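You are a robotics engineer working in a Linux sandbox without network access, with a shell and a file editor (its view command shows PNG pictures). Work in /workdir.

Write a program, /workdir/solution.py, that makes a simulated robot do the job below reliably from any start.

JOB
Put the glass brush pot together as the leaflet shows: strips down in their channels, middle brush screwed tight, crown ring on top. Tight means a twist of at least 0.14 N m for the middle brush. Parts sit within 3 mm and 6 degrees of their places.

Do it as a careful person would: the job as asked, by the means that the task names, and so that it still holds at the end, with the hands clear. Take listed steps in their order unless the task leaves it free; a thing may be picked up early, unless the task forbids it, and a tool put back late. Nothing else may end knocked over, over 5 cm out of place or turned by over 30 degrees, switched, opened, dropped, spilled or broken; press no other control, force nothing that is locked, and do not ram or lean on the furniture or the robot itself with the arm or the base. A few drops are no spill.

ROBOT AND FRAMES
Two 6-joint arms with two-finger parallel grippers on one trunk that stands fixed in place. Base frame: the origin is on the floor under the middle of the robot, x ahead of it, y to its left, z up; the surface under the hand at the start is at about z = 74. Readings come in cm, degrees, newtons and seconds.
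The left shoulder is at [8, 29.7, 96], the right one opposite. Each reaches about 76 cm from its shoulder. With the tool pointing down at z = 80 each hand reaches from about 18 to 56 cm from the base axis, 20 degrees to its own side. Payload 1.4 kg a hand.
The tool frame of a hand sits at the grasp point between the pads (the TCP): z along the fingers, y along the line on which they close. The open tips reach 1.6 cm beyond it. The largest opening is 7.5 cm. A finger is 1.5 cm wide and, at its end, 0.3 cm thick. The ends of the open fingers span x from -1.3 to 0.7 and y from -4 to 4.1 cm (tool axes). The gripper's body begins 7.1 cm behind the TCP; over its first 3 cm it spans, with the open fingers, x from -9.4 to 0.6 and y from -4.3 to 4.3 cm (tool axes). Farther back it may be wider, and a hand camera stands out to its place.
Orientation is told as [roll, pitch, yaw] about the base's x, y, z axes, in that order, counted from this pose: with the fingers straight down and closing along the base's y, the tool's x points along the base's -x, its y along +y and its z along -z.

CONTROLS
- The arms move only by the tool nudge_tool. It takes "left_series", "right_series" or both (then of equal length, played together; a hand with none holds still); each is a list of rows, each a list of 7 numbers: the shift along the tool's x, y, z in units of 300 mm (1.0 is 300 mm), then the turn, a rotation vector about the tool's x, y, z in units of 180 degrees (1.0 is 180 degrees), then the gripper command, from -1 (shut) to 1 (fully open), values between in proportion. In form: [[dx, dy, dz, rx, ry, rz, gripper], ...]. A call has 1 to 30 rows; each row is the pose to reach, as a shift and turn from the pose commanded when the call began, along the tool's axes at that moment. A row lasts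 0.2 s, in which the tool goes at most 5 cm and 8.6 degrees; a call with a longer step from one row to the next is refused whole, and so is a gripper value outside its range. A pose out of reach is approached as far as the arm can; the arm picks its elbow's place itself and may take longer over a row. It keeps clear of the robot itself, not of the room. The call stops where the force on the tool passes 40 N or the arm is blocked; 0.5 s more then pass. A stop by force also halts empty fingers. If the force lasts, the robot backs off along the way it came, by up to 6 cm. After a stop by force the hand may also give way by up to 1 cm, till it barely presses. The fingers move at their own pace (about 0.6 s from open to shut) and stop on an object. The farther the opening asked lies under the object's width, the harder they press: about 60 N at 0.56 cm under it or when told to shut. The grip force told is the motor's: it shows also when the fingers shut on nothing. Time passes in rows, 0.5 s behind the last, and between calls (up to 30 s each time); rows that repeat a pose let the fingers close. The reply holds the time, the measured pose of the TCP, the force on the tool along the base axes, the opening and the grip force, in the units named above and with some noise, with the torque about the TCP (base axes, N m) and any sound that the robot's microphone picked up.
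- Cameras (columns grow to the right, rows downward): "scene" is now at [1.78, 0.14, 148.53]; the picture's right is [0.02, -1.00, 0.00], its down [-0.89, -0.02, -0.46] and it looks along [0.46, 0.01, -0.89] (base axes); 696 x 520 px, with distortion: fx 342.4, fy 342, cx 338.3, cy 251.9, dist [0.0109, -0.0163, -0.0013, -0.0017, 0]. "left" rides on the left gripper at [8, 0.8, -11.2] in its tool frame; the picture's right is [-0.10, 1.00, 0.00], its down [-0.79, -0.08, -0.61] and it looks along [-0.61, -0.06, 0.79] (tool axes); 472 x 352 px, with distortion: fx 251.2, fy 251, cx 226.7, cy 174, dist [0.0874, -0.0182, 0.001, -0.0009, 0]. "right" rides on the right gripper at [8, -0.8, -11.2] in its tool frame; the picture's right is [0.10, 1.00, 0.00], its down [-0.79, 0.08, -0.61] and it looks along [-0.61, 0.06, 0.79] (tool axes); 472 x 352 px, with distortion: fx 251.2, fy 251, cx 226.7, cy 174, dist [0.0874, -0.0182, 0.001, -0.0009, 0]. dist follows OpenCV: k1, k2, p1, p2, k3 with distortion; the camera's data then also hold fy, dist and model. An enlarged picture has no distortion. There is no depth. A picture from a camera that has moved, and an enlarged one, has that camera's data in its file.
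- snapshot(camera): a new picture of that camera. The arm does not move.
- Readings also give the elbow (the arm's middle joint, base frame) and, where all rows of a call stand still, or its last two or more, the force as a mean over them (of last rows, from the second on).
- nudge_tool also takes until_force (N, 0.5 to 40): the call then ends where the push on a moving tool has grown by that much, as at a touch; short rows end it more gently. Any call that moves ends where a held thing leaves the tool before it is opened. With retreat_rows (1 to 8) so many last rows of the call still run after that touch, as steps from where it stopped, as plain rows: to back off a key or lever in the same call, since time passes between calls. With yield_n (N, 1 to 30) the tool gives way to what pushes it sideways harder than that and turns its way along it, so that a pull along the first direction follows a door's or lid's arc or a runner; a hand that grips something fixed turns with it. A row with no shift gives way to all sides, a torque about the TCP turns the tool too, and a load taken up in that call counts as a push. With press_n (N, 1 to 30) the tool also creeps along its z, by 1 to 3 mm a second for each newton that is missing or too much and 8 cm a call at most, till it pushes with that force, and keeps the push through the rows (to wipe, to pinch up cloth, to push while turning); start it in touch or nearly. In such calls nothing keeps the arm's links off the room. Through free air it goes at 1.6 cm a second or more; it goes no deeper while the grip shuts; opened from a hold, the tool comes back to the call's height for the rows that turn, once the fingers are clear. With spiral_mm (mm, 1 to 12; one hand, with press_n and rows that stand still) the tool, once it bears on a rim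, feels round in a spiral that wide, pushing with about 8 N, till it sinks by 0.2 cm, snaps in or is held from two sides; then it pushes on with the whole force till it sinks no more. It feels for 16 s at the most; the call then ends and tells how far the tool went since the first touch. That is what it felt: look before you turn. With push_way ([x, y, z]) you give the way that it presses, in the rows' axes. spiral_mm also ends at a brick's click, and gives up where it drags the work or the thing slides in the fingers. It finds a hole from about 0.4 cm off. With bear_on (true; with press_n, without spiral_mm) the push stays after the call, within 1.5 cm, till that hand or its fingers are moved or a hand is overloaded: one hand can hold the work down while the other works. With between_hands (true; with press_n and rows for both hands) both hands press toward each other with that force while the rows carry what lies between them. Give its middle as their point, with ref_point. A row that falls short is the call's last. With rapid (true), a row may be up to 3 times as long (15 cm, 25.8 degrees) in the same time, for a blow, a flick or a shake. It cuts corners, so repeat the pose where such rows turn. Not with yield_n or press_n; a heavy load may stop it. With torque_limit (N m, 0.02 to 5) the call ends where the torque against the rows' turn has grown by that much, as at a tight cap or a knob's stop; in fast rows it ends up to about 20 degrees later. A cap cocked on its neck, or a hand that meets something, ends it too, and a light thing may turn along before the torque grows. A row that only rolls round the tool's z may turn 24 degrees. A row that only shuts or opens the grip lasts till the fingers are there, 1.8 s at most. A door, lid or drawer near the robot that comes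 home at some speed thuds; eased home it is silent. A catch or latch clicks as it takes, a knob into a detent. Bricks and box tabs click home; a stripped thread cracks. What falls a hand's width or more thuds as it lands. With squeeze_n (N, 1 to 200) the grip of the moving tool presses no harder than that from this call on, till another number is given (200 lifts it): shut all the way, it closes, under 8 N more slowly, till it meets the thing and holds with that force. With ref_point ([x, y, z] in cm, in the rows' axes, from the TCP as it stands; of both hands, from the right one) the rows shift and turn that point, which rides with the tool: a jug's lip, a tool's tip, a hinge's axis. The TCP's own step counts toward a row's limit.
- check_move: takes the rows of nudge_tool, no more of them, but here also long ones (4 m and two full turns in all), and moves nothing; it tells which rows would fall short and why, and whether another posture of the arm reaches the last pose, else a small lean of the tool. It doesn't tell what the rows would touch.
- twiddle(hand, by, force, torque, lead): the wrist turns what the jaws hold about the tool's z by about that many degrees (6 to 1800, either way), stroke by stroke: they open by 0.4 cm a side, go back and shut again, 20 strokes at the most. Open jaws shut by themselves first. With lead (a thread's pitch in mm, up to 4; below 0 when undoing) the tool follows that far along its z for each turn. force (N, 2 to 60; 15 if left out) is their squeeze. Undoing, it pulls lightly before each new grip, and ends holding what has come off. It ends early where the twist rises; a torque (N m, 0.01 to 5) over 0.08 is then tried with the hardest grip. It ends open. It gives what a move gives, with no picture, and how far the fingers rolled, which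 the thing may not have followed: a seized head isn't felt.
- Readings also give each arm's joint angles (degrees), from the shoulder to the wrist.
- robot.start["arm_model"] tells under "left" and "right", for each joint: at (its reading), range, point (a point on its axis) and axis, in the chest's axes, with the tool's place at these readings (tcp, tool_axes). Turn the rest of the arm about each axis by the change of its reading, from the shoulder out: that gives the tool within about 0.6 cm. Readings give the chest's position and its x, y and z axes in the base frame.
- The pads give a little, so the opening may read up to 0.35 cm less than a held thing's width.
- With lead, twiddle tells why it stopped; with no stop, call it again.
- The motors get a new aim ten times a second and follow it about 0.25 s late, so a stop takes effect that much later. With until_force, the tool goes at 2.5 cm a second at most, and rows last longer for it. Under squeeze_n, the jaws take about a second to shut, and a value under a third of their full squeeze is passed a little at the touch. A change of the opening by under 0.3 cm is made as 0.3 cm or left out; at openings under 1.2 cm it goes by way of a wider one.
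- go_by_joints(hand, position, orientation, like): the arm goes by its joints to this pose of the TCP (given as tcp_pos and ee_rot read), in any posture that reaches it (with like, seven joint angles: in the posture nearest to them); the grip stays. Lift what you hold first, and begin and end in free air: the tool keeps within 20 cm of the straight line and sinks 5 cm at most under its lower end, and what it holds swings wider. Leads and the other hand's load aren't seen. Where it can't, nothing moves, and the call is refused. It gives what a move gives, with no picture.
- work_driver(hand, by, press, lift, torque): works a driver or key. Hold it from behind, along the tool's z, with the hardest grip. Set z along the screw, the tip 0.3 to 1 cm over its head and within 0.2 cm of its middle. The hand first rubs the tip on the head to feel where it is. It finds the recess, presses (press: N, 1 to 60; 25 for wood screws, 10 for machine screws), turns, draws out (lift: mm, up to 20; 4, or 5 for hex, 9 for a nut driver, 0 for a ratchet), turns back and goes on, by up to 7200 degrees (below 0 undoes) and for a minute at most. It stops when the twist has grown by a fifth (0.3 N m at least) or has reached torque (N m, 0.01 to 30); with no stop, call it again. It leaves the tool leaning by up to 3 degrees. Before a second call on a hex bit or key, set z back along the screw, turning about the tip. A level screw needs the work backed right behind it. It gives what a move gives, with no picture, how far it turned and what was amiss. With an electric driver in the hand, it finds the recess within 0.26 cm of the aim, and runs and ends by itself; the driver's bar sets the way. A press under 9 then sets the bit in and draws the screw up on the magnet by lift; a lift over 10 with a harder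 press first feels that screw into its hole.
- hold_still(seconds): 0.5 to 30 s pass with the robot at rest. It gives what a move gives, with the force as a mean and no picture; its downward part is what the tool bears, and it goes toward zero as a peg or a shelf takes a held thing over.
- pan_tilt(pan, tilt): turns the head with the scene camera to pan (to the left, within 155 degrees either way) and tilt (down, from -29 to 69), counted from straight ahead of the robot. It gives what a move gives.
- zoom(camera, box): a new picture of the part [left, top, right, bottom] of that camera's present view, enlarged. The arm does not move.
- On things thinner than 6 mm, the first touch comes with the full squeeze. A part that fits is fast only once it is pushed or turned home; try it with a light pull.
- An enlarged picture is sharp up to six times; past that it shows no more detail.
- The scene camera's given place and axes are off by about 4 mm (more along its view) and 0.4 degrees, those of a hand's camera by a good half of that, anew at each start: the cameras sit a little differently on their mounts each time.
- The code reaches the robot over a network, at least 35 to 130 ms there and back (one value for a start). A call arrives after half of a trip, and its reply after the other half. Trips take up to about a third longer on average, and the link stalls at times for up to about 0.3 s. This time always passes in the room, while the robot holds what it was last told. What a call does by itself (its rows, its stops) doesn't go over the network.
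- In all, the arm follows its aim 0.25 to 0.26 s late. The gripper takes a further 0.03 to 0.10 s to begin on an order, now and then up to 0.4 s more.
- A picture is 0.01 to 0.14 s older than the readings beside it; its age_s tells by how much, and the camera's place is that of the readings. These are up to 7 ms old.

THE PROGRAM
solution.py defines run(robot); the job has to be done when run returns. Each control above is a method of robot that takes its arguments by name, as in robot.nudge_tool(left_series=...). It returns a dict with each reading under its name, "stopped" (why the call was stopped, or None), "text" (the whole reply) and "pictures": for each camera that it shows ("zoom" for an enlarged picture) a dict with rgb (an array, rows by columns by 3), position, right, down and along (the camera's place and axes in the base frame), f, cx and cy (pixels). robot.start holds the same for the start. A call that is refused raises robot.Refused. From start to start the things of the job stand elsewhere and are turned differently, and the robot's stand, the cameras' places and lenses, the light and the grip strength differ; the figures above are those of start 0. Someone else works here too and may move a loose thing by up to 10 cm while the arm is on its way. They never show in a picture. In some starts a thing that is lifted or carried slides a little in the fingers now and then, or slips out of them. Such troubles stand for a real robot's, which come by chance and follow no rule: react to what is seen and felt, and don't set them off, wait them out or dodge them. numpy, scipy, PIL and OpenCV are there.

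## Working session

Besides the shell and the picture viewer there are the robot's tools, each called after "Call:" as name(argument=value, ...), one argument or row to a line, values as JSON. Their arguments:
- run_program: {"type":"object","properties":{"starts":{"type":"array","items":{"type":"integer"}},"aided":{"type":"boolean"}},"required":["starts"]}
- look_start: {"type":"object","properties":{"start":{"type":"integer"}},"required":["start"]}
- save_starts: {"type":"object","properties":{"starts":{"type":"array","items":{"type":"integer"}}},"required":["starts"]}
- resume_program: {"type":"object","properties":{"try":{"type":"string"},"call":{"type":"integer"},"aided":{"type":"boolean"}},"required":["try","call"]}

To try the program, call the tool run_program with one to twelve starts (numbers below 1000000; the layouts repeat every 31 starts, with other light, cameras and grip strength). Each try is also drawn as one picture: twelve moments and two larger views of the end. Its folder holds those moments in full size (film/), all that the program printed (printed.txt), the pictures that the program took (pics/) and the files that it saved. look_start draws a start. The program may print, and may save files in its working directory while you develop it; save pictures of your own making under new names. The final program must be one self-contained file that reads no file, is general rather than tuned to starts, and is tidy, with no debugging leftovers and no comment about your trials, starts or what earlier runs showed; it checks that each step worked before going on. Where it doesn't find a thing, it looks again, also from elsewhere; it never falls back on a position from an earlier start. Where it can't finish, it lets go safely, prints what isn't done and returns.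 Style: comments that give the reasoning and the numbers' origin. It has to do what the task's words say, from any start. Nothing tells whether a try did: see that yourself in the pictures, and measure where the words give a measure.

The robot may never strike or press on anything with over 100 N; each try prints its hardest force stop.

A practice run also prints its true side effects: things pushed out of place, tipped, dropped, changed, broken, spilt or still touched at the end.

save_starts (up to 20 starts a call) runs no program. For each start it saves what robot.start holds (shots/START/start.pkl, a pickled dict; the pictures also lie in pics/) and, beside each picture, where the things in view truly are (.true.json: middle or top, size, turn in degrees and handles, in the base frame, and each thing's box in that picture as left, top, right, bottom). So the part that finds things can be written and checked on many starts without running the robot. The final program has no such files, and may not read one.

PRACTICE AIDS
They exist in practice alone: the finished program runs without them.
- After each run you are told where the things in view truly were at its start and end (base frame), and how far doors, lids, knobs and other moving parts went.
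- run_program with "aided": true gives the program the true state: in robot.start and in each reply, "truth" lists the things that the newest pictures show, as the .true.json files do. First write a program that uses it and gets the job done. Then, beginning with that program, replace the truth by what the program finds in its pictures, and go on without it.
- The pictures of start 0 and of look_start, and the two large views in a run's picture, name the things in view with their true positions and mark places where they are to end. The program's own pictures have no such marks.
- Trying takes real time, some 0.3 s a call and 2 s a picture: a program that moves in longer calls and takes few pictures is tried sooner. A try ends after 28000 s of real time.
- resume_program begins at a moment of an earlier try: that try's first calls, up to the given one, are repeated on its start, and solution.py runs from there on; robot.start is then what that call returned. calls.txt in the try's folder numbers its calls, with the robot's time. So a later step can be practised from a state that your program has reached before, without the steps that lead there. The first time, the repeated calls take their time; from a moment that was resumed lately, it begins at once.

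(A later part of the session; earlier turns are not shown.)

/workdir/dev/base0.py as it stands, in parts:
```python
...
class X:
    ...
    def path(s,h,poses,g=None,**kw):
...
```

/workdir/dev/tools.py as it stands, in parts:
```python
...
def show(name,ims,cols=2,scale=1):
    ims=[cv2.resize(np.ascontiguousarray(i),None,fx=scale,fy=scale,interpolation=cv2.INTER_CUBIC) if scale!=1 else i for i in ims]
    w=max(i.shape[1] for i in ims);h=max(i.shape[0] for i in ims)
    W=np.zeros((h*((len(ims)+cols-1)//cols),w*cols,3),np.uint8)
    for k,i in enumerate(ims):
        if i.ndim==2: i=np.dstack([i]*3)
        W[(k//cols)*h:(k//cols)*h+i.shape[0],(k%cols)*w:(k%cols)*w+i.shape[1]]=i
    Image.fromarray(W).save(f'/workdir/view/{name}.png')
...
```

```bash
cd /workdir && cat runs/013_start13/trace.txt | cut -c1-220; cat runs/013_start13/printed.txt | tail -20
```

```text
[20 t22 r49 c5] cal left 5 before [ 0.06  0.01 -0.02] [ 0.1  0.  -0.1] after [ 0.03  0.01 -0.  ] [ 0.   0.  -0.1]
[33 t41 r80 c7] cal right 5 before [ 0.01 -0.05 -0.23] [0.3 0.7 0.3] after [ 0.03 -0.01 -0.03] [0.1 0.2 0.2]
[39 t49 r101 c10] located BRUSH [ 39.22 -33.81  76.35] z [ 0.99  0.17 -0.02] x [-0.01 -0.02 -1.  ] share 0.39 like 52.91
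[44 t57 r120 c12] located RING [ 43.28 -55.63  75.78] z [ 0.01 -0.01  1.  ] x [-0.73  0.69  0.01] share 0.52 like 121.75
[54 t69 r152 c19] located STRIP [22.67 23.31 74.89] z [ 0.05  1.   -0.  ] x [ 0.99 -0.05 -0.09] share 0.98 like 23.05
[56 t72 r159 c21] located STRIP [22.46 11.5  76.2 ] z [-0.77  0.62 -0.16] x [ 0.19 -0.01 -0.98] share 0.81 like 27.53
[58 t76 r168 c24] located STRIP [44.28  3.53 75.64] z [-0.99 -0.15  0.  ] x [-0.14  0.93 -0.35] share 0.98 like 20.96
[60 t80 r176 c26] located STRIP [39.   19.78 75.25] z [-0.38 -0.92  0.  ] x [-0.92  0.38 -0.07] share 0.92 like 21.60
[62 t84 r185 c28] located STRIP [57.56 15.98 74.93] z [ 0.17 -0.98  0.01] x [ 0.98  0.17 -0.1 ] share 0.67 like 14.74
[64 t88 r195 c31] located STRIP [57.55 15.98 74.94] z [ 0.18 -0.98  0.  ] x [ 0.98  0.17 -0.09] share 0.78 like 15.72
[66 t92 r206 c34] located STRIP [54.59 12.16 75.8 ] z [ 0.13 -0.99 -0.03] x [-0.07 -0.03  1.  ] share 0.64 like 10.98
[68 t97 r216 c37] located STRIP [54.67 12.18 75.75] z [ 0.13 -0.99 -0.02] x [-0.01 -0.02  1.  ] share 0.60 like 9.82
[69 t103 r222 c38] TAKE left STRIP [22.38 23.24 75.15] w1.3 z12.2 lean75 open 3.70 q [ 26.  17.  64. -71. -13.  65.]
[71 t105 r228 c39]   recog STRIP [0.09 0.   0.33] [ 0.7 -0.2  0.5] share 0.99 [88.] like 10.13 sd [0.02 0.24 0.04]
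[73 t108 r232 c39]   reach left 2 calls, off [-0.12 -0.11 -0.05] 0.30 F [-1.1  1.4 -1.1]
[75 t111 r236 c39]   reach left 2 calls, off [-0.09 -0.07 -0.04] 0.29 F [-1.2  1.   0.1]
[76 t112 r238 c39]   gap 1.21
[77 t113 r240 c39] LINE UP left [ 51.25 -10.24  75.65] q [ -38.   26.   10. -114.  -17.   -0.]
[82 t126 r273 c41] cal right 6 before [ 0.15 -0.27 -0.01] [ 0.  -0.5 -0.1] after [ 0.07 -0.08 -0.01] [-0.  -0.2 -0. ]
[82 t126 r274 c42]   recog STRIP [ 0.13 -0.07  0.25] [ 0.3 -0.1  0.7] share 0.95 [43. 51.] like 9.54 sd [0.02 0.03 0.04]
[82 t126 r274 c42] miss [ 1.74 -0.27  2.1 ] [-0.11  0.93 -1.06]
[88 t133 r292 c42]   reach left 6 calls, off [-0.08 -0.01 -0.19] 0.22 F [ 2.  -1.  -0.4]
[90 t133 r295 c43]   recog STRIP [ 0.    0.05 -0.03] [0.1 0.1 0.4] share 0.94 [39. 54.] like 9.48 sd [0.02 0.03 0.03]
[90 t133 r296 c43] miss [ 0.09 -0.03 -0.22] [-0.09  0.04  0.32]
[96 t140 r312 c43]   reach left 6 calls, off [0.12 0.05 0.08] 0.31 F [ 1.1 -0.9 -0.5]
[98 t140 r316 c43]   recog STRIP [0.03 0.   0.  ] [-0.  -0.   0.1] share 0.84 [38. 54.] like 9.48 sd [0.02 0.03 0.03]
[98 t140 r316 c43] miss [-0.11  0.08  0.09] [0.19 0.06 0.27]
[102 t145 r327 c43]   reach left 4 calls, off [0.01 0.01 0.04] 0.21 F [ 1.6 -1.  -1.2]
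[104 t145 r330 c44]   recog STRIP [-0.01 -0.01 -0.01] [0.  0.1 0. ] share 0.92 [36. 55.] like 9.09 sd [0.02 0.03 0.03]
[104 t145 r330 c44] miss [-0.05  0.03  0.03] [0.18 0.17 0.07]
[107 t148 r342 c45]   recog STRIP [-0.03 -0.02  0.04] [-0.1  0.   0.3] share 0.79 [37. 52.] like 8.43 sd [0.02 0.04 0.04]
[107 t148 r342 c45] entered [-0.01  0.07 10.65] [0.43 0.01 0.18] [ 0.5 -0.2  2.2]
[108 t150 r347 c45] SETBACK the strip missed its slot
[108 t150 r347 c45] LINE UP left [ 51.25 -10.24  75.65] q [ -37.   27.    9. -113.  -19.   -1.]
[113 t158 r372 c47] cal right 7 before [-0.08  0.02  0.07] [ 0.4 -0.1  0. ] after [-0.04  0.01  0.02] [ 0.2 -0.1  0. ]
[113 t158 r373 c47]   recog STRIP [ 0.01  0.04 -0.01] [-0.1 -0.2 -0.7] share 0.91 [55. 50.] like 8.29 sd [0.02 0.03 0.04]
[113 t158 r373 c47] miss [ 1.3  -0.02  1.67] [-0.22  0.64 -2.34]
[119 t165 r392 c47]   reach left 6 calls, off [ 0.08  0.03 -0.24] 0.35 F [ 1.1 -0.6  1.2]
[121 t165 r396 c48]   recog STRIP [-0.05 -0.04 -0.04] [0.1 0.1 0.5] share 0.91 [53. 54.] like 8.45 sd [0.02 0.03 0.04]
[121 t165 r396 c48] miss [-0.05 -0.03 -0.28] [ 0.07 -0.21  0.44]
[127 t172 r413 c48]   reach left 6 calls, off [-0.05 -0.11  0.13] 0.39 F [ 4.3 -2.7  0. ]
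[129 t172 r416 c48]   recog STRIP [ 0.04  0.03 -0.03] [ 0.  -0.1 -0.3] share 0.91 [53. 55.] like 9.13 sd [0.02 0.03 0.04]
[129 t172 r416 c48] miss [0.17 0.14 0.1 ] [ 0.25 -0.15 -0.56]
[135 t179 r434 c48]   reach left 6 calls, off [-0.04  0.03  0.03] 0.13 F [-1.   1.5 -3.2]
[137 t179 r438 c49]   recog STRIP [-0.04 -0.   -0.02] [0.  0.1 0.4] share 0.90 [52. 51.] like 8.87 sd [0.02 0.04 0.04]
[137 t179 r438 c49] miss [-0.04 -0.07  0.01] [-0.08  0.13  0.42]
[140 t182 r448 c50]   recog STRIP [-0.04 -0.    0.09] [ 0.   0.1 -0.2] share 0.88 [60. 54.] like 9.82 sd [0.02 0.03 0.02]
[140 t182 r448 c50] entered [-0.05  0.25 10.92] [0.81 0.01 0.23] [-0.6  0.6  1.8]
[141 t184 r453 c50] SETBACK the strip missed its slot
[141 t184 r453 c50] LINE UP left [ 51.25 -10.24  75.65] q [ -37.   27.    9. -113.  -19.   -1.]
[146 t191 r476 c51] cal right 8 before [ 0.07 -0.09 -0.02] [-0.2 -0.2 -0.1] after [ 0.05 -0.05 -0.01] [-0.1 -0.1 -0.1]
[146 t191 r477 c52]   recog STRIP [ 0.04 -0.01 -0.06] [-0.  -0.  -0.1] share 0.95 [73. 53.] like 11.24 sd [0.02 0.03 0.02]
[146 t191 r477 c52] miss [ 1.41 -0.02  1.45] [-0.13  0.73 -1.78]
[152 t199 r497 c52]   reach left 6 calls, off [ 0.02 -0.04  0.06] 0.27 F [ 1.3  0.8 -1.9]
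[154 t199 r501 c53]   recog STRIP [-0.02 -0.02  0.03] [-0.  -0.1 -0.2] share 0.94 [70. 52.] like 10.74 sd [0.02 0.03 0.02]
[154 t199 r501 c53] miss [-0.03  0.08  0.09] [ 0.22 -0.01 -0.09]
[157 t202 r513 c54]   recog STRIP [ 0.02  0.04 -0.  ] [ 0.1  0.1 -0.5] share 0.81 [63. 42.] like 8.59 sd [0.02 0.05 0.02]
[157 t202 r513 c54] entered [-0.02  0.04  9.92] [ 0.14  0.13 -0.54] [ 2.8 -0.6  0.9]
[158 t206 r527 c54] lowered [-0.07 -0.07  0.67] 0.70 [ 2.3 -1.4  0.1]
[165 t215 r549 c55] TAKE left STRIP [22.36 11.38 76.37] w2.4 z6.1 lean120 open 4.80 q [-49.  39.  17. -37.  -1.  16.]
[167 t219 r555 c55]   recog STRIP [ 0.02 -0.01  0.13] [ 0.  -0.   0.1] share 0.96 [124.] like 30.99 sd [0.2  0.02 0.05]
[170 t222 r559 c56]   reach left 3 calls, off [ 0.08 -0.04  0.02] 0.29 F [-0.5  0.2 -0.2]
[172 t225 r563 c56]   reach left 2 calls, off [-0.06  0.02 -0.06] 0.35 F [ 1.1 -1.1 -0.2]
[173 t226 r565 c56]   gap 2.30
[176 t234 r582 c56] TAKE right STRIP [50.15 25.77 88.25] w2.4 z12.2 lean45 open 4.80 q [  38.   59.  -21.  -96.   28. -106.]
[179 t238 r593 c57]   recog STRIP [-0.12 -0.1   0.37] [-0.1 -0.7  0.6] share 0.87 [74. 65.] like 13.26 sd [0.26 0.03 0.03]
[181 t241 r601 c57]   reach right 2 calls, off [0.01 0.02 0.06] 0.13 F [-2.2 -1.7 -0.6]
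[183 t244 r607 c57]   reach right 2 calls, off [-0.05  0.05 -0.06] 0.17 F [-2.8 -2.   0.7]
[184 t244 r609 c57]   gap 2.30
[187 t249 r621 c57] LINE UP right [ 39.63 -11.51  75.65] q [ 42.   7.   8. -38. -40. -57.]
[192 t261 r656 c62] cal left 6 before [ 0.23 -0.09  0.11] [-0.1 -0.   0.2] after [ 0.11 -0.04  0.03] [-0.1 -0.   0.2]
[192 t261 r656 c62]   recog STRIP [-0.13 -0.06 -0.15] [-0.2  0.6 -1.1] share 0.95 [104.  46.] like 9.39 sd [0.02 0.02 0.03]
[192 t261 r656 c62] miss [-0.08 -0.18  1.37] [-0.46  1.16 -1.1 ]
[198 t268 r673 c62]   reach right 6 calls, off [ 0.02  0.07 -0.12] 0.18 F [-1.5 -2.4 -1.8]
[200 t268 r677 c63]   recog STRIP [ 0.05 -0.08 -0.01] [-0.1 -0.1 -0. ] share 0.90 [108.  37.] like 9.40 sd [0.02 0.02 0.03]
[200 t268 r677 c63] miss [ 0.01  0.   -0.13] [-0.01  0.06 -0.09]
[203 t272 r689 c65]   recog STRIP [-0.02  0.05 -0.04] [-0.   0.   0.1] share 0.76 [91. 30.] like 6.78 sd [0.02 0.02 0.03]
[203 t272 r689 c65] entered [-0.03 -0.03  9.95] [ 0.12  0.1  -0.16] [1.1 0.5 0.5]
[204 t276 r697 c65] lowered [0.03 0.01 0.65] 0.70 [1.6 2.2 0.3]
[211 t285 r713 c66] TAKE left STRIP [44.15  3.38 75.89] w1.3 z12.3 lean60 open 2.10 q [ -54.   34.   44. -113.   15. -113.]
[214 t290 r720 c66]   recog STRIP [0.14 0.21 0.19] [ 1.1 -0.1  0.1] share 0.98 [88.] like 9.78 sd [0.02 0.29 0.03]
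[215 t292 r722 c66]   reach left 1 calls, off [-0.23 -0.09 -0.03] 0.58 F [-0.7  1.7  1.7]
[216 t293 r723 c66]   reach left 1 calls, off [0.03 0.11 0.04] 0.19 F [-1.3  1.   1. ]
[217 t294 r725 c66]   gap 1.21
[218 t296 r728 c66] LINE UP left [45.07 -7.52 75.65] q [-57.  33. -19. -54.  48.  49.]
[223 t306 r750 c69] cal right 9 before [-0.03  0.07  0.12] [-0.3  0.   0.4] after [-0.01  0.02  0.04] [-0.2  0.   0.3]
[223 t306 r750 c69]   recog STRIP [ 0.04  0.02 -0.32] [-0.6  0.4 -0. ] share 0.89 [79.  0.] like 5.38 sd [0.03 0.07 0.02]
[223 t306 r750 c69] miss [ 0.31 -1.27  1.48] [ 0.16  0.77 -2.17]
[229 t314 r767 c69]   reach left 6 calls, off [-0.02  0.06  0.09] 0.14 F [-2.5  5.4 -2.4]
[231 t314 r771 c71]   recog STRIP [ 0.03 -0.02 -0.05] [-0.2 -0.2  0.3] share 0.88 [77.  0.] like 5.93 sd [0.03 0.09 0.03]
[231 t314 r771 c71] miss [-0.05 -0.02  0.04] [-0.13 -0.07  0.36]
[234 t318 r781 c72]   recog STRIP [-0.39  0.94  0.03] [ 3.5  1.5 -0.6] share 0.74 [64.  0.] like 5.79 sd [0.07 0.18 0.07]
[234 t318 r781 c72] entered [-0.4   1.05 10.25] [ 3.66  1.23 -0.23] [ 0.6 -0.3  0. ]
[235 t321 r786 c72] SETBACK the strip missed its slot
[237 t329 r800 c73] done
```

```bash
cd /workdir && cat > /tmp/a.py <<'E'
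from dev.lib import *
L=log('013_start13')
for e in L:
    if e['kind']=='send' and 60<=e['n']<=85:
        print(e['n'],e['arm'],len(e['path']),e['options'],'aim',e['path'][-1].round(1),'lead',(e['path'][-1]-e['q']).round(2),e['stopped'])
E
./py /tmp/a.py; sed -n 60,85p runs/013_start13/calls.txt | cut -c1-200
```

```text
61 left 4 {'rapid': True} aim [-13.2 -16.5  50.8 -91.1  -5.2 -60. ] lead [-0.03  1.01 -0.15 -0.63 -0.01  0.08] None
63 left 6 {'rapid': True} aim [  -7.1   17.7   12.6  -65.4  -31.3 -108.1] lead [ 0.15  0.54 -0.8   0.85 -0.22 -0.27] None
65 left 4 {'rapid': True} aim [ -16.2   16.3    6.8  -61.2    0.6 -110.8] lead [-0.16 -0.14 -0.25  0.06  0.06 -0.35] None
67 left 9 {'rapid': True} aim [ -0.4  10.1  19.9 -59.7 -16.3 -21.1] lead [ 0.3  -0.41  0.56 -0.5  -0.37  0.04] None
69 right 4 {'rapid': True} aim [-50. -15.  10. -20.   0.   0.] lead [-0.5   0.14 -0.71  0.57  0.24  0.09] None
70 left 10 {'rapid': True} aim [ 29.3   3.8  57.1 -50.5 -12.4  61.4] lead [1.1  0.39 0.1  0.3  0.05 1.25] None
72 left 4 {} aim [ 28.5  10.7  60.8 -60.6 -11.9  64.9] lead [0.2  0.13 0.6  0.13 0.37 1.96] None
73 left 2 {} aim [ 27.7  10.4  61.3 -60.8 -11.6  65.6] lead [0.55 0.2  0.27 0.28 0.35 1.57] None
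74 left 5 {} aim [ 26.6  16.4  63.4 -69.2 -11.9  66.6] lead [0.11 0.14 0.75 0.04 0.09 1.78] None
75 left 2 {} aim [ 26.   16.4  63.9 -69.4 -12.1  66.8] lead [ 0.29 -0.02  0.73 -0.02  0.02  1.66] None
76 left 1 {} aim [ 26.   16.4  63.9 -69.4 -12.1  66.8] lead [ 0.43 -0.08  0.8  -0.11 -0.    1.55] None
77 left 6 {} aim [ 26.1  -1.5  58.7 -46.4 -12.1  66.8] lead [ 0.8  -0.69  0.37  0.9   0.    1.3 ] None
78 left 23 {} aim [-31.    8.5  11.2 -97.  -23.9  -1.7] lead [ 1.78  1.14 -0.81 -0.82 -0.49  0.71] None
79 left 5 {} aim [ -37.6   24.6    7.2 -109.5  -17.4   -0.1] lead [ 1.96  1.18 -0.76 -0.79 -0.39  1.02] None
80 right 13 {'rapid': True} aim [  6.4  21.2 -12.6 -19.1  30.2 111.6] lead [ 0.31 -0.02 -0.09  0.2   0.16 -0.12] None
83 left 7 {} aim [ -35.4   27.6    8.  -113.3  -18.7    0.5] lead [ 1.62  1.25 -1.09  0.01  0.09  0.89] None
84 left 2 {} aim [ -35.6   27.6    7.6 -112.5  -18.2    0.4] lead [ 1.45  1.35 -1.32  0.38  0.61  0.78] None
85 left 2 {} aim [ -35.8   27.7    7.3 -112.1  -17.7    0.3] lead [ 1.51  1.19 -1.2  -0.16  0.22  0.77] None
60 80.1 s zoom
61 83.9 s nudge_tool
62 84.0 s zoom
63 87.7 s nudge_tool
64 87.8 s zoom
65 92.1 s nudge_tool
66 92.2 s zoom
67 97.2 s nudge_tool
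68 97.3 s zoom
69 102.8 s nudge_tool
70 105.4 s nudge_tool
71 105.5 s zoom
72 107.2 s nudge_tool
73 108.1 s nudge_tool
74 109.7 s nudge_tool
75 110.6 s nudge_tool
76 111.6 s nudge_tool
77 113.4 s nudge_tool
78 118.9 s nudge_tool
79 120.5 s nudge_tool
80 125.5 s nudge_tool
81 125.5 s zoom
82 125.6 s zoom
83 128.5 s nudge_tool
84 129.4 s nudge_tool
85 130.4 s nudge_tool
```

```bash
cd /workdir && cat > /tmp/a.py <<'E'
from dev.lib import *
L=log('013_start13')
for e in L:
    if e['kind']=='send' and (83<=e['n']<=140):
        print(e['n'],e['arm'][0],len(e['path']),'daim',(e['path'][-1]-e['aim0']).round(2),'dq',(e['q']-e['q0']).round(2),'lead',(e['path'][-1]-e['q']).round(2),e['force'])
E
./py /tmp/a.py
```

```text
83 l 7 daim [ 2.24  2.99  0.78 -3.79 -1.28  0.62] dq [ 2.6   2.91  1.15 -4.63 -1.78  0.74] lead [ 1.62  1.25 -1.09  0.01  0.09  0.89] [-5.7  3.4 -0.4]
84 l 2 daim [-0.24  0.08 -0.38  0.84  0.49 -0.13] dq [-0.07 -0.02 -0.15  0.48 -0.02 -0.02] lead [ 1.45  1.35 -1.32  0.38  0.61  0.78] [-2.4  1.4 -0.3]
85 l 2 daim [-0.23  0.1  -0.23  0.37  0.52 -0.11] dq [-0.29  0.27 -0.35  0.9   0.9  -0.1 ] lead [ 1.51  1.19 -1.2  -0.16  0.22  0.77] [-6.4  5.2 -1.9]
86 l 2 daim [-0.1  -0.17  0.12 -0.53 -0.39 -0.01] dq [-0.07 -0.06 -0.09 -0.4  -0.32 -0.17] lead [ 1.47  1.09 -0.99 -0.29  0.15  0.92] [-1.4  0.4 -0.4]
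87 l 2 daim [-0.03 -0.1   0.21 -0.13 -0.07  0.15] dq [-0.05 -0.    0.12 -0.13  0.05  0.01] lead [ 1.49  0.99 -0.91 -0.29  0.03  1.06] [ 1.9 -1.2  0.1]
88 l 2 daim [ 0.02 -0.1   0.08 -0.01 -0.12  0.14] dq [-0.01 -0.04  0.28 -0.07 -0.2   0.13] lead [ 1.52  0.92 -1.1  -0.23  0.11  1.07] [ 2.  -1.  -0.4]
91 l 4 daim [ 0.35 -0.05 -0.39  0.39 -0.55 -0.09] dq [ 0.09 -0.04 -0.04  0.19 -0.09 -0.03] lead [ 1.78  0.91 -1.45 -0.03 -0.35  1.  ] [-0.3 -0.2 -0.8]
92 l 2 daim [ 0.22 -0.01 -0.34  0.2  -0.46 -0.07] dq [ 0.18 -0.   -0.06 -0.14 -0.48  0.01] lead [ 1.82  0.9  -1.73  0.31 -0.34  0.92] [ 0.9 -0.5 -1.1]
93 l 2 daim [ 0.19 -0.01 -0.29  0.34  0.01 -0.08] dq [ 0.27  0.03 -0.27  0.05 -0.37 -0.03] lead [ 1.73  0.85 -1.74  0.6   0.05  0.87] [ 0.  -0.4 -1.2]
94 l 2 daim [-0.09 -0.04 -0.01  0.29  0.39 -0.05] dq [-0.01 -0.02 -0.18  0.39  0.01  0.02] lead [ 1.65  0.82 -1.58  0.49  0.43  0.81] [-0.5 -0.4 -1.1]
95 l 2 daim [-0.09 -0.03  0.17 -0.11  0.38 -0.06] dq [-0.07  0.01 -0.17  0.24  0.46  0.08] lead [ 1.63  0.79 -1.24  0.15  0.35  0.66] [ 0.1  1.4 -1.4]
96 l 2 daim [-0.08 -0.03  0.34 -0.34 -0.08 -0.15] dq [-0.05 -0.01  0.3  -0.55  0.07 -0.13] lead [ 1.61  0.77 -1.21  0.36  0.21  0.65] [ 1.1 -0.9 -0.5]
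99 l 4 daim [-0.02 -0.01  0.04  0.18 -0.24 -0.07] dq [-0.07  0.01 -0.07  0.62 -0.01 -0.17] lead [ 1.66  0.76 -1.09 -0.07 -0.02  0.76] [ 1.5 -0.7 -1.1]
100 l 2 daim [-0.01 -0.01  0.12 -0.44 -0.23  0.1 ] dq [ 0.02 -0.01 -0.06  0.01 -0.3  -0.14] lead [ 1.63  0.76 -0.92 -0.52  0.05  1.  ] [ 1.5 -1.2 -1.4]
101 l 2 daim [-0.01  0.    0.17 -0.45  0.07  0.24] dq [-0.06 -0.05  0.31 -0.81  0.14  0.18] lead [ 1.68  0.81 -1.06 -0.15 -0.01  1.06] [ 1.4 -0.9 -0.4]
102 l 2 daim [-0.    0.05 -0.14  0.37 -0.07  0.06] dq [-0.03 -0.    0.01  0.08  0.03  0.02] lead [ 1.71  0.86 -1.21  0.13 -0.11  1.09] [ 1.6 -1.  -1.2]
105 l 8 daim [ 0.1   1.8   2.08 -3.69 -0.09  0.09] dq [ 0.28  1.05  1.77 -3.17 -0.31  0.22] lead [ 1.52  1.61 -0.9  -0.39  0.11  0.96] [ 0.5 -0.2  2.2]
108 l 4 daim [-0.05 -2.11 -3.96  6.54 -0.21 -0.19] dq [-0.09 -1.18 -3.36  5.65 -0.   -0.05] lead [ 1.56  0.68 -1.5   0.49 -0.1   0.83] [-0.8  0.5 -1.7]
109 l 4 daim [-1.52 -1.61  0.9   0.39 -0.11 -0.96] dq [-1.39 -1.66  0.1   1.03 -0.2  -1.05] lead [ 1.43  0.73 -0.7  -0.15 -0.    0.91] [-0.8  1.2 -1. ]
110 r 9 daim [ -10.07   12.14   -3.13   -0.48   16.75 -106.66] dq [  -9.62   12.29   -3.71    0.19   16.54 -106.4 ] lead [-0.16 -0.13  0.44 -0.36  0.34 -0.31] [-7.5  1.  -1.8]
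111 r 9 daim [ -10.07   12.14   -3.13   -0.48   16.75 -106.66] dq [ -10.02   12.08   -3.07   -0.95   16.94 -107.09] lead [-0.21 -0.07  0.38  0.11  0.15  0.13] [-5.1  2.9  1.1]
114 l 6 daim [ 1.21  1.65  1.84 -3.81  1.01  1.03] dq [ 0.86  0.92  2.42 -3.98  0.84  0.93] lead [ 1.87  1.49 -1.36  0.09  0.18  0.98] [-0.1  0.1 -0.7]
115 l 2 daim [ 0.47  0.74 -0.58  0.17  0.17  0.09] dq [ 0.37  0.64 -0.21  0.26  0.53 -0.01] lead [ 1.97  1.59 -1.73 -0.01 -0.18  1.08] [-1.2  1.9 -1.4]
116 l 2 daim [ 0.1   0.1  -0.37 -0.09 -0.36  0.1 ] dq [ 0.11  0.1  -0.28 -0.31 -0.25  0.31] lead [ 1.95  1.58 -1.82  0.21 -0.3   0.87] [-1.8  1.5  0.1]
117 l 2 daim [-0.02 -0.01 -0.09  0.22 -0.12 -0.21] dq [ 0.18  0.29 -0.65  0.48 -0.53 -0.42] lead [ 1.76  1.28 -1.25 -0.06  0.12  1.08] [-2.1  1.3 -0.5]
118 l 2 daim [-0.19 -0.3   0.56 -0.27  0.42  0.21] dq [-0.14 -0.07  0.16 -0.03  0.49  0.45] lead [ 1.7   1.05 -0.85 -0.3   0.04  0.84] [ 0.9 -1.6 -0.1]
119 l 2 daim [-0.17 -0.23  0.4  -0.24 -0.07 -0.24] dq [ 0.01  0.09  0.44 -0.53 -0.41 -0.  ] lead [ 1.52  0.73 -0.9  -0.    0.38  0.6 ] [ 1.1 -0.6  1.2]
122 l 4 daim [-0.03 -0.14 -0.55  0.8  -0.33 -0.33] dq [-0.05 -0.16 -0.23  0.91 -0.1  -0.44] lead [ 1.53  0.75 -1.22 -0.12  0.15  0.71] [-0.7 -0.5 -1.8]
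123 l 2 daim [-0.02  0.02 -0.33 -0.11 -0.23  0.11] dq [-0.11 -0.16 -0.33  0.01 -0.09 -0.06] lead [ 1.62  0.93 -1.22 -0.24  0.01  0.88] [ 5.5 -4.4  0. ]
124 l 2 daim [ 0.01  0.18  0.01 -0.13 -0.14  0.17] dq [ 0.11  0.09 -0.1   0.01 -0.11  0.02] lead [ 1.52  1.02 -1.11 -0.38 -0.02  1.03] [ 0.8 -0.2 -0.2]
125 l 2 daim [-0.    0.09  0.11 -0.13 -0.03  0.15] dq [-0.15 -0.05  0.17 -0.24  0.14  0.08] lead [ 1.67  1.17 -1.17 -0.27 -0.19  1.09] [ 0.3 -0.2 -0.3]
126 l 2 daim [ 0.05  0.15 -0.06  0.1  -0.17  0.06] dq [ 0.08 -0.01 -0.16  0.24 -0.39  0.16] lead [ 1.64  1.33 -1.06 -0.41  0.04  1.  ] [ 1.6 -1.1  0.4]
127 l 2 daim [ 0.04  0.16  0.1  -0.13  0.23 -0.09] dq [ 0.07  0.16 -0.   -0.25 -0.07 -0.01] lead [ 1.6   1.32 -0.96 -0.28  0.34  0.92] [ 4.3 -2.7  0. ]
130 l 4 daim [-0.04 -0.11  0.19  0.15  0.62 -0.05] dq [ 0.05  0.04  0.13 -0.03  0.47 -0.15] lead [ 1.51  1.17 -0.9  -0.1   0.49  1.02] [ 0.2 -0.3  0.3]
131 l 2 daim [-0.03 -0.15  0.06  0.18  0.15  0.1 ] dq [-0.17 -0.03 -0.04  0.43  0.76  0.11] lead [ 1.64  1.04 -0.8  -0.35 -0.11  1.01] [ 0.6 -0.5  0.1]
132 l 2 daim [-0.01 -0.13  0.1  -0.25 -0.6  -0.01] dq [ 0.18  0.07  0.14 -0.29 -0.97 -0.04] lead [ 1.46  0.85 -0.84 -0.31  0.26  1.04] [-1.3  0.7  1. ]
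133 l 2 daim [-0.04 -0.2  -0.04  0.04  0.37  0.03] dq [-0.02 -0.08  0.01  0.06  0.21  0.05] lead [ 1.44  0.73 -0.89 -0.33  0.42  1.01] [-0.4  0.2 -2.7]
134 l 2 daim [-0.03 -0.12 -0.05 -0.02  0.16 -0.02] dq [-0.16 -0.23  0.08  0.08  0.17 -0.12] lead [ 1.56  0.85 -1.02 -0.42  0.4   1.11] [-0.2  0.3 -2.7]
135 l 2 daim [-0.01  0.12 -0.13 -0.1  -0.01  0.1 ] dq [-0.07 -0.01 -0.11  0.11  0.07  0.02] lead [ 1.62  0.98 -1.05 -0.63  0.32  1.19] [-1.   1.5 -3.2]
138 l 8 daim [ 0.22  1.92  2.11 -4.07 -0.56 -0.  ] dq [ 0.18  1.09  1.62 -3.63 -0.12  0.41] lead [ 1.67  1.8  -0.56 -1.06 -0.11  0.77] [-0.6  0.6  1.8]
```

```bash
cd /workdir && cat > /tmp/a.py <<'E'
from dev.lib import *
for r in ('013_start13','013_start0'):
  L=log(r);last={}
  for e in L:
    if e['kind']=='send':
        p=last.get(e['arm'])
        if p is not None and abs(p['q']-e['q0']).max()>0: print(e['n'],p['n'],e['arm'][0],len(p['path']),p['options'],'drift',(e['q0']-p['q']).round(2),'lead before',(p['path'][-1]-p['q']).round(2))
        last[e['arm']]=e
E
./py /tmp/a.py | head -50; cat dev/t_fric.py
```

```text
23 1 r 8 {'rapid': True} drift [-0.02 -0.06  0.09 -0.03  0.01  0.02] lead before [-0.92 -0.21  0.05 -0.04  0.59  0.84]
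53 22 l 7 {'rapid': True} drift [ 0.51  0.05  0.    0.24 -0.53 -0.28] lead before [ 0.47 -0.02  0.19  0.13 -0.36 -0.33]
69 45 r 10 {'rapid': True} drift [-0.06 -0.26  0.16 -0.11 -0.07  0.06] lead before [-0.54 -0.13 -0.54  0.47  0.16  0.13]
70 67 l 9 {'rapid': True} drift [ 0.12 -0.01  0.01  0.   -0.01 -0.02] lead before [ 0.3  -0.41  0.56 -0.5  -0.37  0.04]
80 69 r 4 {'rapid': True} drift [-0.04  0.   -0.   -0.    0.02  0.03] lead before [-0.5   0.14 -0.71  0.57  0.24  0.09]
83 79 l 5 {} drift [-0.01  0.   -0.05  0.05  0.01  0.  ] lead before [ 1.96  1.18 -0.76 -0.79 -0.39  1.02]
110 80 r 13 {'rapid': True} drift [ 0.01 -0.04  0.04 -0.11  0.03 -0.07] lead before [ 0.31 -0.02 -0.09  0.2   0.16 -0.12]
114 109 l 4 {} drift [-0.09 -0.02  0.08 -0.06 -0.01  0.02] lead before [ 1.43  0.73 -0.7  -0.15 -0.    0.91]
143 111 r 9 {'rapid': True} drift [-0.03 -0.07  0.14 -0.21  0.01 -0.15] lead before [-0.21 -0.07  0.38  0.11  0.15  0.13]
147 142 l 4 {} drift [ 0.02  0.   -0.01  0.01 -0.12 -0.03] lead before [ 1.6   0.53 -0.84  0.18 -0.12  0.77]
163 144 r 9 {'rapid': True} drift [ 0.05 -0.03 -0.02  0.04 -0.06  0.09] lead before [ 0.16 -0.36  0.15 -0.23 -0.27  0.05]
164 160 l 5 {} drift [ 0.03 -0.03  0.06 -0.02 -0.13 -0.01] lead before [ 1.49  0.46 -0.29 -0.2   0.08  0.44]
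177 163 r 13 {'rapid': True} drift [-0.02  0.07 -0.08  0.11 -0.13 -0.07] lead before [-0.11 -0.13  0.24 -0.02 -0.47 -0.36]
185 176 l 17 {} drift [ 0.01 -0.    0.07 -0.22  0.03  0.2 ] lead before [ 1.09  0.    0.53 -0.47  0.59  1.06]
188 184 r 1 {} drift [ 0.    0.01  0.   -0.01  0.    0.  ] lead before [ 0.15  0.08  0.04  0.11 -0.01  0.08]
190 187 l 8 {'rapid': True} drift [ 0.02  0.02 -0.04  0.02 -0.01 -0.01] lead before [ 0.59 -0.62  0.27  1.13  1.5   0.82]
193 189 r 4 {} drift [-0.02  0.    0.04 -0.02 -0.01  0.07] lead before [ 0.31 -0.39  0.5  -0.36 -0.53 -0.26]
210 190 l 12 {'rapid': True} drift [-0.04 -0.06  0.42 -0.29  0.07  0.02] lead before [ 1.6   3.15 -4.51  1.77 -0.78  0.58]
221 209 r 9 {'rapid': True} drift [-0.06 -0.   -0.02  0.03  0.02  0.05] lead before [ 0.25 -0.02  0.13 -0.2  -0.05 -0.31]
224 220 l 4 {} drift [ 0.01 -0.02  0.01  0.   -0.   -0.01] lead before [ 1.84  2.31 -3.73  2.39 -0.4   1.23]
236 221 r 8 {'rapid': True} drift [-0.01 -0.02  0.06 -0.04  0.01  0.  ] lead before [ 0.52  0.5   0.01 -0.87 -0.29 -0.5 ]
237 235 l 4 {} drift [-0.01  0.08 -0.12  0.13 -0.07  0.1 ] lead before [ 2.14  2.65 -4.34  2.67 -0.97  0.99]
10 1 l 6 {'rapid': True} drift [-0.    0.09 -0.06  0.08  0.    0.  ] lead before [-0.09 -0.01  0.46 -0.64 -0.16  0.08]
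24 2 r 11 {'rapid': True} drift [-0.02 -0.01  0.01  0.   -0.09  0.02] lead before [ 0.23  0.4  -0.35 -0.06  0.   -0.21]
53 23 l 7 {'rapid': True} drift [-0.01 -0.04  0.08 -0.04  0.15  0.1 ] lead before [-0.16 -0.21  0.28 -0.28  0.49  0.42]
79 45 r 10 {'rapid': True} drift [-0.3  -0.07  0.02  0.04  0.34  0.72] lead before [-0.32  0.01 -0.07  0.16  0.37  0.57]
82 78 l 4 {} drift [-0.04 -0.01 -0.04  0.08  0.11 -0.02] lead before [-0.34  0.44 -0.29 -0.18  0.19  0.23]
98 79 r 10 {'rapid': True} drift [-0.03  0.09 -0.27  0.44 -0.06  0.26] lead before [-0.19  0.65 -0.89  0.73  0.41  0.5 ]
101 97 l 13 {'rapid': True} drift [ 0.17  0.09 -0.07  0.08 -0.13 -0.06] lead before [ 0.33 -0.47  0.59 -0.22 -0.26 -0.12]
109 100 r 4 {'rapid': True} drift [-0.05 -0.05 -0.01 -0.04  0.02  0.05] lead before [-0.23 -0.21 -0.86  0.77  0.08  0.39]
113 108 l 6 {} drift [ 0.01  0.01 -0.05  0.14 -0.01 -0.01] lead before [ 0.15  0.07  0.43 -0.85 -0.44 -0.35]
126 110 r 7 {'rapid': True} drift [-0.01 -0.01 -0.06 -0.12  0.03  0.05] lead before [ 0.09 -0.06 -0.05 -0.08 -0.05  0.05]
128 123 l 5 {} drift [ 0.    0.03  0.01 -0.04  0.    0.  ] lead before [ 0.15 -0.39 -0.04  0.64 -0.14  0.08]
131 127 r 7 {'rapid': True} drift [ 0.05 -0.01  0.    0.    0.04 -0.13] lead before [-0.54 -0.21  0.05  0.17  0.16  0.12]
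132 129 l 11 {'rapid': True} drift [-0.11  0.04 -0.36  0.22  0.15  0.1 ] lead before [ 0.06 -0.03 -0.47  0.29  0.02  0.04]
142 131 r 4 {'rapid': True} drift [-0.06 -0.01  0.01  0.    0.02  0.05] lead before [-0.58 -0.21  0.04  0.17  0.12  0.26]
145 141 l 4 {} drift [-0.03  0.02 -0.08  0.09  0.    0.04] lead before [-0.17  0.32 -0.28 -0.12  0.89 -0.12]
154 142 r 9 {'rapid': True} drift [-0.09  0.11 -0.01  0.45 -0.    0.46] lead before [-0.    0.13  0.18 -0.53  0.18 -0.33]
160 153 l 4 {} drift [-0.03 -0.12  0.17 -0.16 -0.02 -0.06] lead before [-0.12 -0.14  0.35 -0.26  0.24 -0.19]
168 157 r 4 {'rapid': True} drift [ 0.   -0.01 -0.03 -0.08 -0.04 -0.03] lead before [-0.32  0.13 -0.14  0.2  -0.46  0.31]
169 165 l 2 {} drift [-0.    0.15 -0.27  0.22  0.01  0.15] lead before [ 0.04  0.59 -1.26  0.65  0.04  0.45]
from dev.lib import *
from dev.plot import *
ims=[]
for i,r in enumerate(sys.argv[1:]):
    S=[e for e in log(r) if e['kind']=='send' and not e['stopped']];data={}
    for a,side in(('left',1),('right',-1)):
        s=[e for e in S if e['arm']==a];foot=shift(6,30*side,96)
        q=np.array([e['q'] for e in s]);aim=np.array([e['path'][-1] for e in s]);dq=q-np.array([e['q0'] for e in s])
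        c=shift(30,0,100)
        def lead(x): return joints_for(inverse(foot)@c@from_twist(x[:6])@inverse(c)@foot@link_poses(aim)[3])-q
        f=least_squares(lambda x:np.nan_to_num(lead(x)-x[6:]*np.tanh(dq/.5)).ravel(),np.zeros(12),loss='soft_l1',f_scale=.2)
        print(r,a,f.x[:3],np.degrees(f.x[3:6]),'fric',f.x[6:],'rms',f.fun.reshape(-1,6).std(0),'first',(s[0]['aim0']-s[0]['q0']));data[a]=dq,np.nan_to_num(lead(f.x))
    for j in range(6):
        ims.append(scatter([(np.sign(dq[:,j])*np.log10(1+abs(dq[:,j])/.03),l[:,j],c) for (dq,l),c in zip(data.values(),((0,0,255),(255,0,0)))],f'{r} j{j}',yr=(-1,1)))
show('fric',ims,6)
```

```bash
cd /workdir && for s in 14 3 0; do echo == $s; grep -n -B2 -A1 "SETBACK" runs/013_start$s/trace.txt | cut -c1-170; done; ls runs/013_start14/pics | tail -30 | tr '\n' ' '; cat dev/tools.py | head -50
```

```text
== 14
36-[118 t172 r395 c43]   gap 1.20
37-[121 t177 r411 c43] LINE UP right [44.49 -5.   75.65] q [ 28.  15.   1. -55.  19.  23.]
38:[126 t187 r442 c45] SETBACK the left camera doesn't make out the pot
39-[126 t187 r442 c46] LINE UP right [44.49 -5.   75.65] q [ 28.  15.   1. -55.  19.  23.]
--
42-[130 t192 r460 c48] miss [-0.39 -0.28  1.24] [-0.39  0.1  -0.36]
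43-[136 t200 r480 c48]   reach right 6 calls, off [ 0.03 -0.03 -0.01] 0.09 F [-1.1 -1.6 -0.2]
44:[138 t200 r484 c49] SETBACK the left camera doesn't make out the pot
45-[138 t200 r484 c49] LINE UP right [44.49 -5.   75.65] q [ 28.  16.   1. -55.  19.  23.]
== 3
61-[176 t248 r605 c54] miss [-0.05 -0.47  1.88] [-1.41  0.02  1.4 ]
62-[182 t256 r624 c54]   reach left 6 calls, off [-0.03  0.04  0.11] 0.12 F [ 2.1 -1.2 -0.5]
63:[184 t256 r628 c55] SETBACK the right camera doesn't make out the pot
64:[184 t256 r644 c71] SETBACK no free way for the left arm
65:[184 t256 r654 c81] SETBACK no free way for the left arm
66-[187 t293 r727 c81] done
== 0
50-[144 t218 r519 c58] miss [0.1  0.24 1.17] [ 1.58  0.17 -0.29]
51-[150 t225 r540 c58]   reach left 6 calls, off [-0.02 -0.03  0.1 ] 0.25 F [ 4.3 -9.2  1.8]
52:[152 t225 r543 c59] SETBACK the right camera doesn't make out the pot
53-[152 t225 r543 c59] LINE UP left [44.2  -4.39 75.65] q [ -60.   46.  -37.  -17.   45. -106.]
54:[156 t230 r558 c61] SETBACK the right camera doesn't make out the pot
55-[156 t230 r558 c61] LINE UP left [44.2  -4.39 75.65] q [ -60.   46.  -37.  -17.   45. -106.]
--
58-[159 t234 r568 c64] miss [0.   0.14 1.55] [ 0.48  0.17 -0.98]
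59-[165 t241 r586 c64]   reach left 6 calls, off [-0.04 -0.01  0.1 ] 0.26 F [-1.5  2.3  0.2]
60:[167 t241 r589 c64] SETBACK the right camera doesn't make out the pot
61-[170 t252 r612 c64] done
190_zoom.json 190_zoom.png 195_zoom.json 195_zoom.png 196_zoom.json 196_zoom.png 199_zoom.json 199_zoom.png 203_zoom.json 203_zoom.png 214_zoom.json 214_zoom.png 215_zoom.json 215_zoom.png 223_zoom.json 223_zoom.png 224_zoom.json 224_zoom.png 229_zoom.json 229_zoom.png 230_zoom.json 230_zoom.png 232_zoom.json 232_zoom.png 233_zoom.json 233_zoom.png 238_zoom.json 238_zoom.png 239_zoom.json 239_zoom.png import sys; sys.path.insert(0,'/workdir/dev')
from base0 import *
from PIL import Image
from scipy.optimize import least_squares
from scipy.ndimage import map_coordinates
def load(run):
    import glob
    return pickle.load(open(glob.glob(f'/workdir/runs/{run:03d}_*')[0]+'/log.pkl','rb'))
class Cam:
    def __init__(s,p):
        s.p=np.array(p['position'],float);s.R=np.array([p['right'],p['down'],p['along']],float);s.f=p['f'];s.c=np.array([p['cx'],p['cy']]);s.rgb=p['rgb']
        u,_,vt=np.linalg.svd(s.R);s.R=u@vt
    def proj(s,P):
        d=(np.asarray(P)-s.p)@s.R.T;return d[...,:2]/d[...,2:]*s.f+s.c
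    def ray(s,uv):
        uv=np.asarray(uv,float);d=np.concatenate([(uv-s.c)/s.f,np.ones(uv.shape[:-1]+(1,))],-1)@s.R;return d/np.linalg.norm(d,axis=-1,keepdims=True)
    def onz(s,uv,z):
        d=s.ray(uv);return s.p+d*((z-s.p[2])/d[...,2:])
def show(name,ims,cols=2,scale=1):
    ims=[cv2.resize(np.ascontiguousarray(i),None,fx=scale,fy=scale,interpolation=cv2.INTER_CUBIC) if scale!=1 else i for i in ims]
    w=max(i.shape[1] for i in ims);h=max(i.shape[0] for i in ims)
    W=np.zeros((h*((len(ims)+cols-1)//cols),w*cols,3),np.uint8)
    for k,i in enumerate(ims):
        if i.ndim==2: i=np.dstack([i]*3)
        W[(k//cols)*h:(k//cols)*h+i.shape[0],(k%cols)*w:(k%cols)*w+i.shape[1]]=i
    Image.fromarray(W).save(f'/workdir/view/{name}.png')
def rectify(cam,o,ex,ey,xr,yr,ppc,grid=1):
    xs=np.arange(xr[0],xr[1],1/ppc);ys=np.arange(yr[1],yr[0],-1/ppc)
    P=np.array(o)+xs[None,:,None]*np.array(ex)+ys[:,None,None]*np.array(ey)
    uv=cam.proj(P).astype(np.float32);im=cv2.remap(cam.rgb,uv[...,0],uv[...,1],cv2.INTER_CUBIC)
    if grid:
        o2=im.copy()
        for x in np.arange(np.ceil(xr[0]/grid)*grid,xr[1],grid):
            u=int(round((x-xr[0])*ppc));cv2.line(o2,(u,0),(u,im.shape[0]),(255,255,0),1);cv2.putText(im,f'{x:g}',(u+2,12),0,.4,(255,255,0))
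        for y in np.arange(np.ceil(yr[0]/grid)*grid,yr[1],grid):
            v=int(round((yr[1]-y)*ppc));cv2.line(o2,(0,v),(im.shape[1],v),(255,255,0),1);cv2.putText(im,f'{y:g}',(2,v-2),0,.4,(255,255,0))
        im=cv2.addWeighted(im,.7,o2,.3,0)
    return im
import json,glob
def pics(run,start='*'):
    out=[]
    for f in sorted(glob.glob(f'/workdir/runs/{run:03d}_start{start}/pics/*.png')):
        p=json.load(open(f[:-4]+'.json'));p['rgb']=np.array(Image.open(f).convert('RGB'));p['file']=f;out.append(p)
    return out
def survey(s):
    return pickle.load(open(f'/workdir/runs/{9 if s<11 else 10:03d}_start{s}/log.pkl','rb'))
```

```bash
cd /workdir && ls runs/013_start14/pics | tr '\n' ' ' | cut -c1-1500; cat > /tmp/a.py <<'E'
from dev.lib import *
from PIL import Image
import os
ims=[]
for s,ns in ((14,(125,137)),(3,(183,)),(0,(151,155,166))):
    for n in ns:
        f=f'runs/013_start{s}/pics/{n:03d}_zoom.png'
        if os.path.exists(f): ims.append(np.array(Image.open(f).convert('RGB')))
        else: print('no',f)
show('a',ims,3)
E
./py /tmp/a.py
```

```text
000_left.json 000_left.png 000_right.json 000_right.png 000_scene.json 000_scene.png 005_scene.json 005_scene.png 006_zoom.json 006_zoom.png 007_zoom.json 007_zoom.png 008_zoom.json 008_zoom.png 009_zoom.json 009_zoom.png 010_zoom.json 010_zoom.png 013_zoom.json 013_zoom.png 017_zoom.json 017_zoom.png 019_zoom.json 019_zoom.png 021_zoom.json 021_zoom.png 024_zoom.json 024_zoom.png 029_zoom.json 029_zoom.png 032_zoom.json 032_zoom.png 035_zoom.json 035_zoom.png 037_zoom.json 037_zoom.png 039_zoom.json 039_zoom.png 044_zoom.json 044_zoom.png 045_zoom.json 045_zoom.png 048_zoom.json 048_zoom.png 050_zoom.json 050_zoom.png 051_zoom.json 051_zoom.png 054_zoom.json 054_zoom.png 056_zoom.json 056_zoom.png 057_zoom.json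 057_zoom.png 059_zoom.json 059_zoom.png 060_zoom.json 060_zoom.png 061_zoom.json 061_zoom.png 062_zoom.json 062_zoom.png 063_zoom.json 063_zoom.png 066_zoom.json 066_zoom.png 068_zoom.json 068_zoom.png 071_zoom.json 071_zoom.png 073_zoom.json 073_zoom.png 076_zoom.json 076_zoom.png 078_zoom.json 078_zoom.png 081_zoom.json 081_zoom.png 085_zoom.json 085_zoom.png 097_zoom.json 097_zoom.png 098_zoom.json 098_zoom.png 106_zoom.json 106_zoom.png 107_zoom.json 107_zoom.png 110_zoom.json 110_zoom.png 111_zoom.json 111_zoom.png 116_zoom.json 116_zoom.png 117_zoom.json 117_zoom.png 120_zoom.json 120_zoom.png 124_zoom.json 124_zoom.png 135_zoom.json 135_zoom.png 136_zoom.json 136_zoom.png 150_zoom.json 150_zoom.png 151_zoom.json 151_zoom.png 154_zoom.json 154_zoom.png 155_zoom.
no runs/013_start14/pics/125_zoom.png
no runs/013_start14/pics/137_zoom.png
no runs/013_start0/pics/151_zoom.png
no runs/013_start0/pics/166_zoom.png
```

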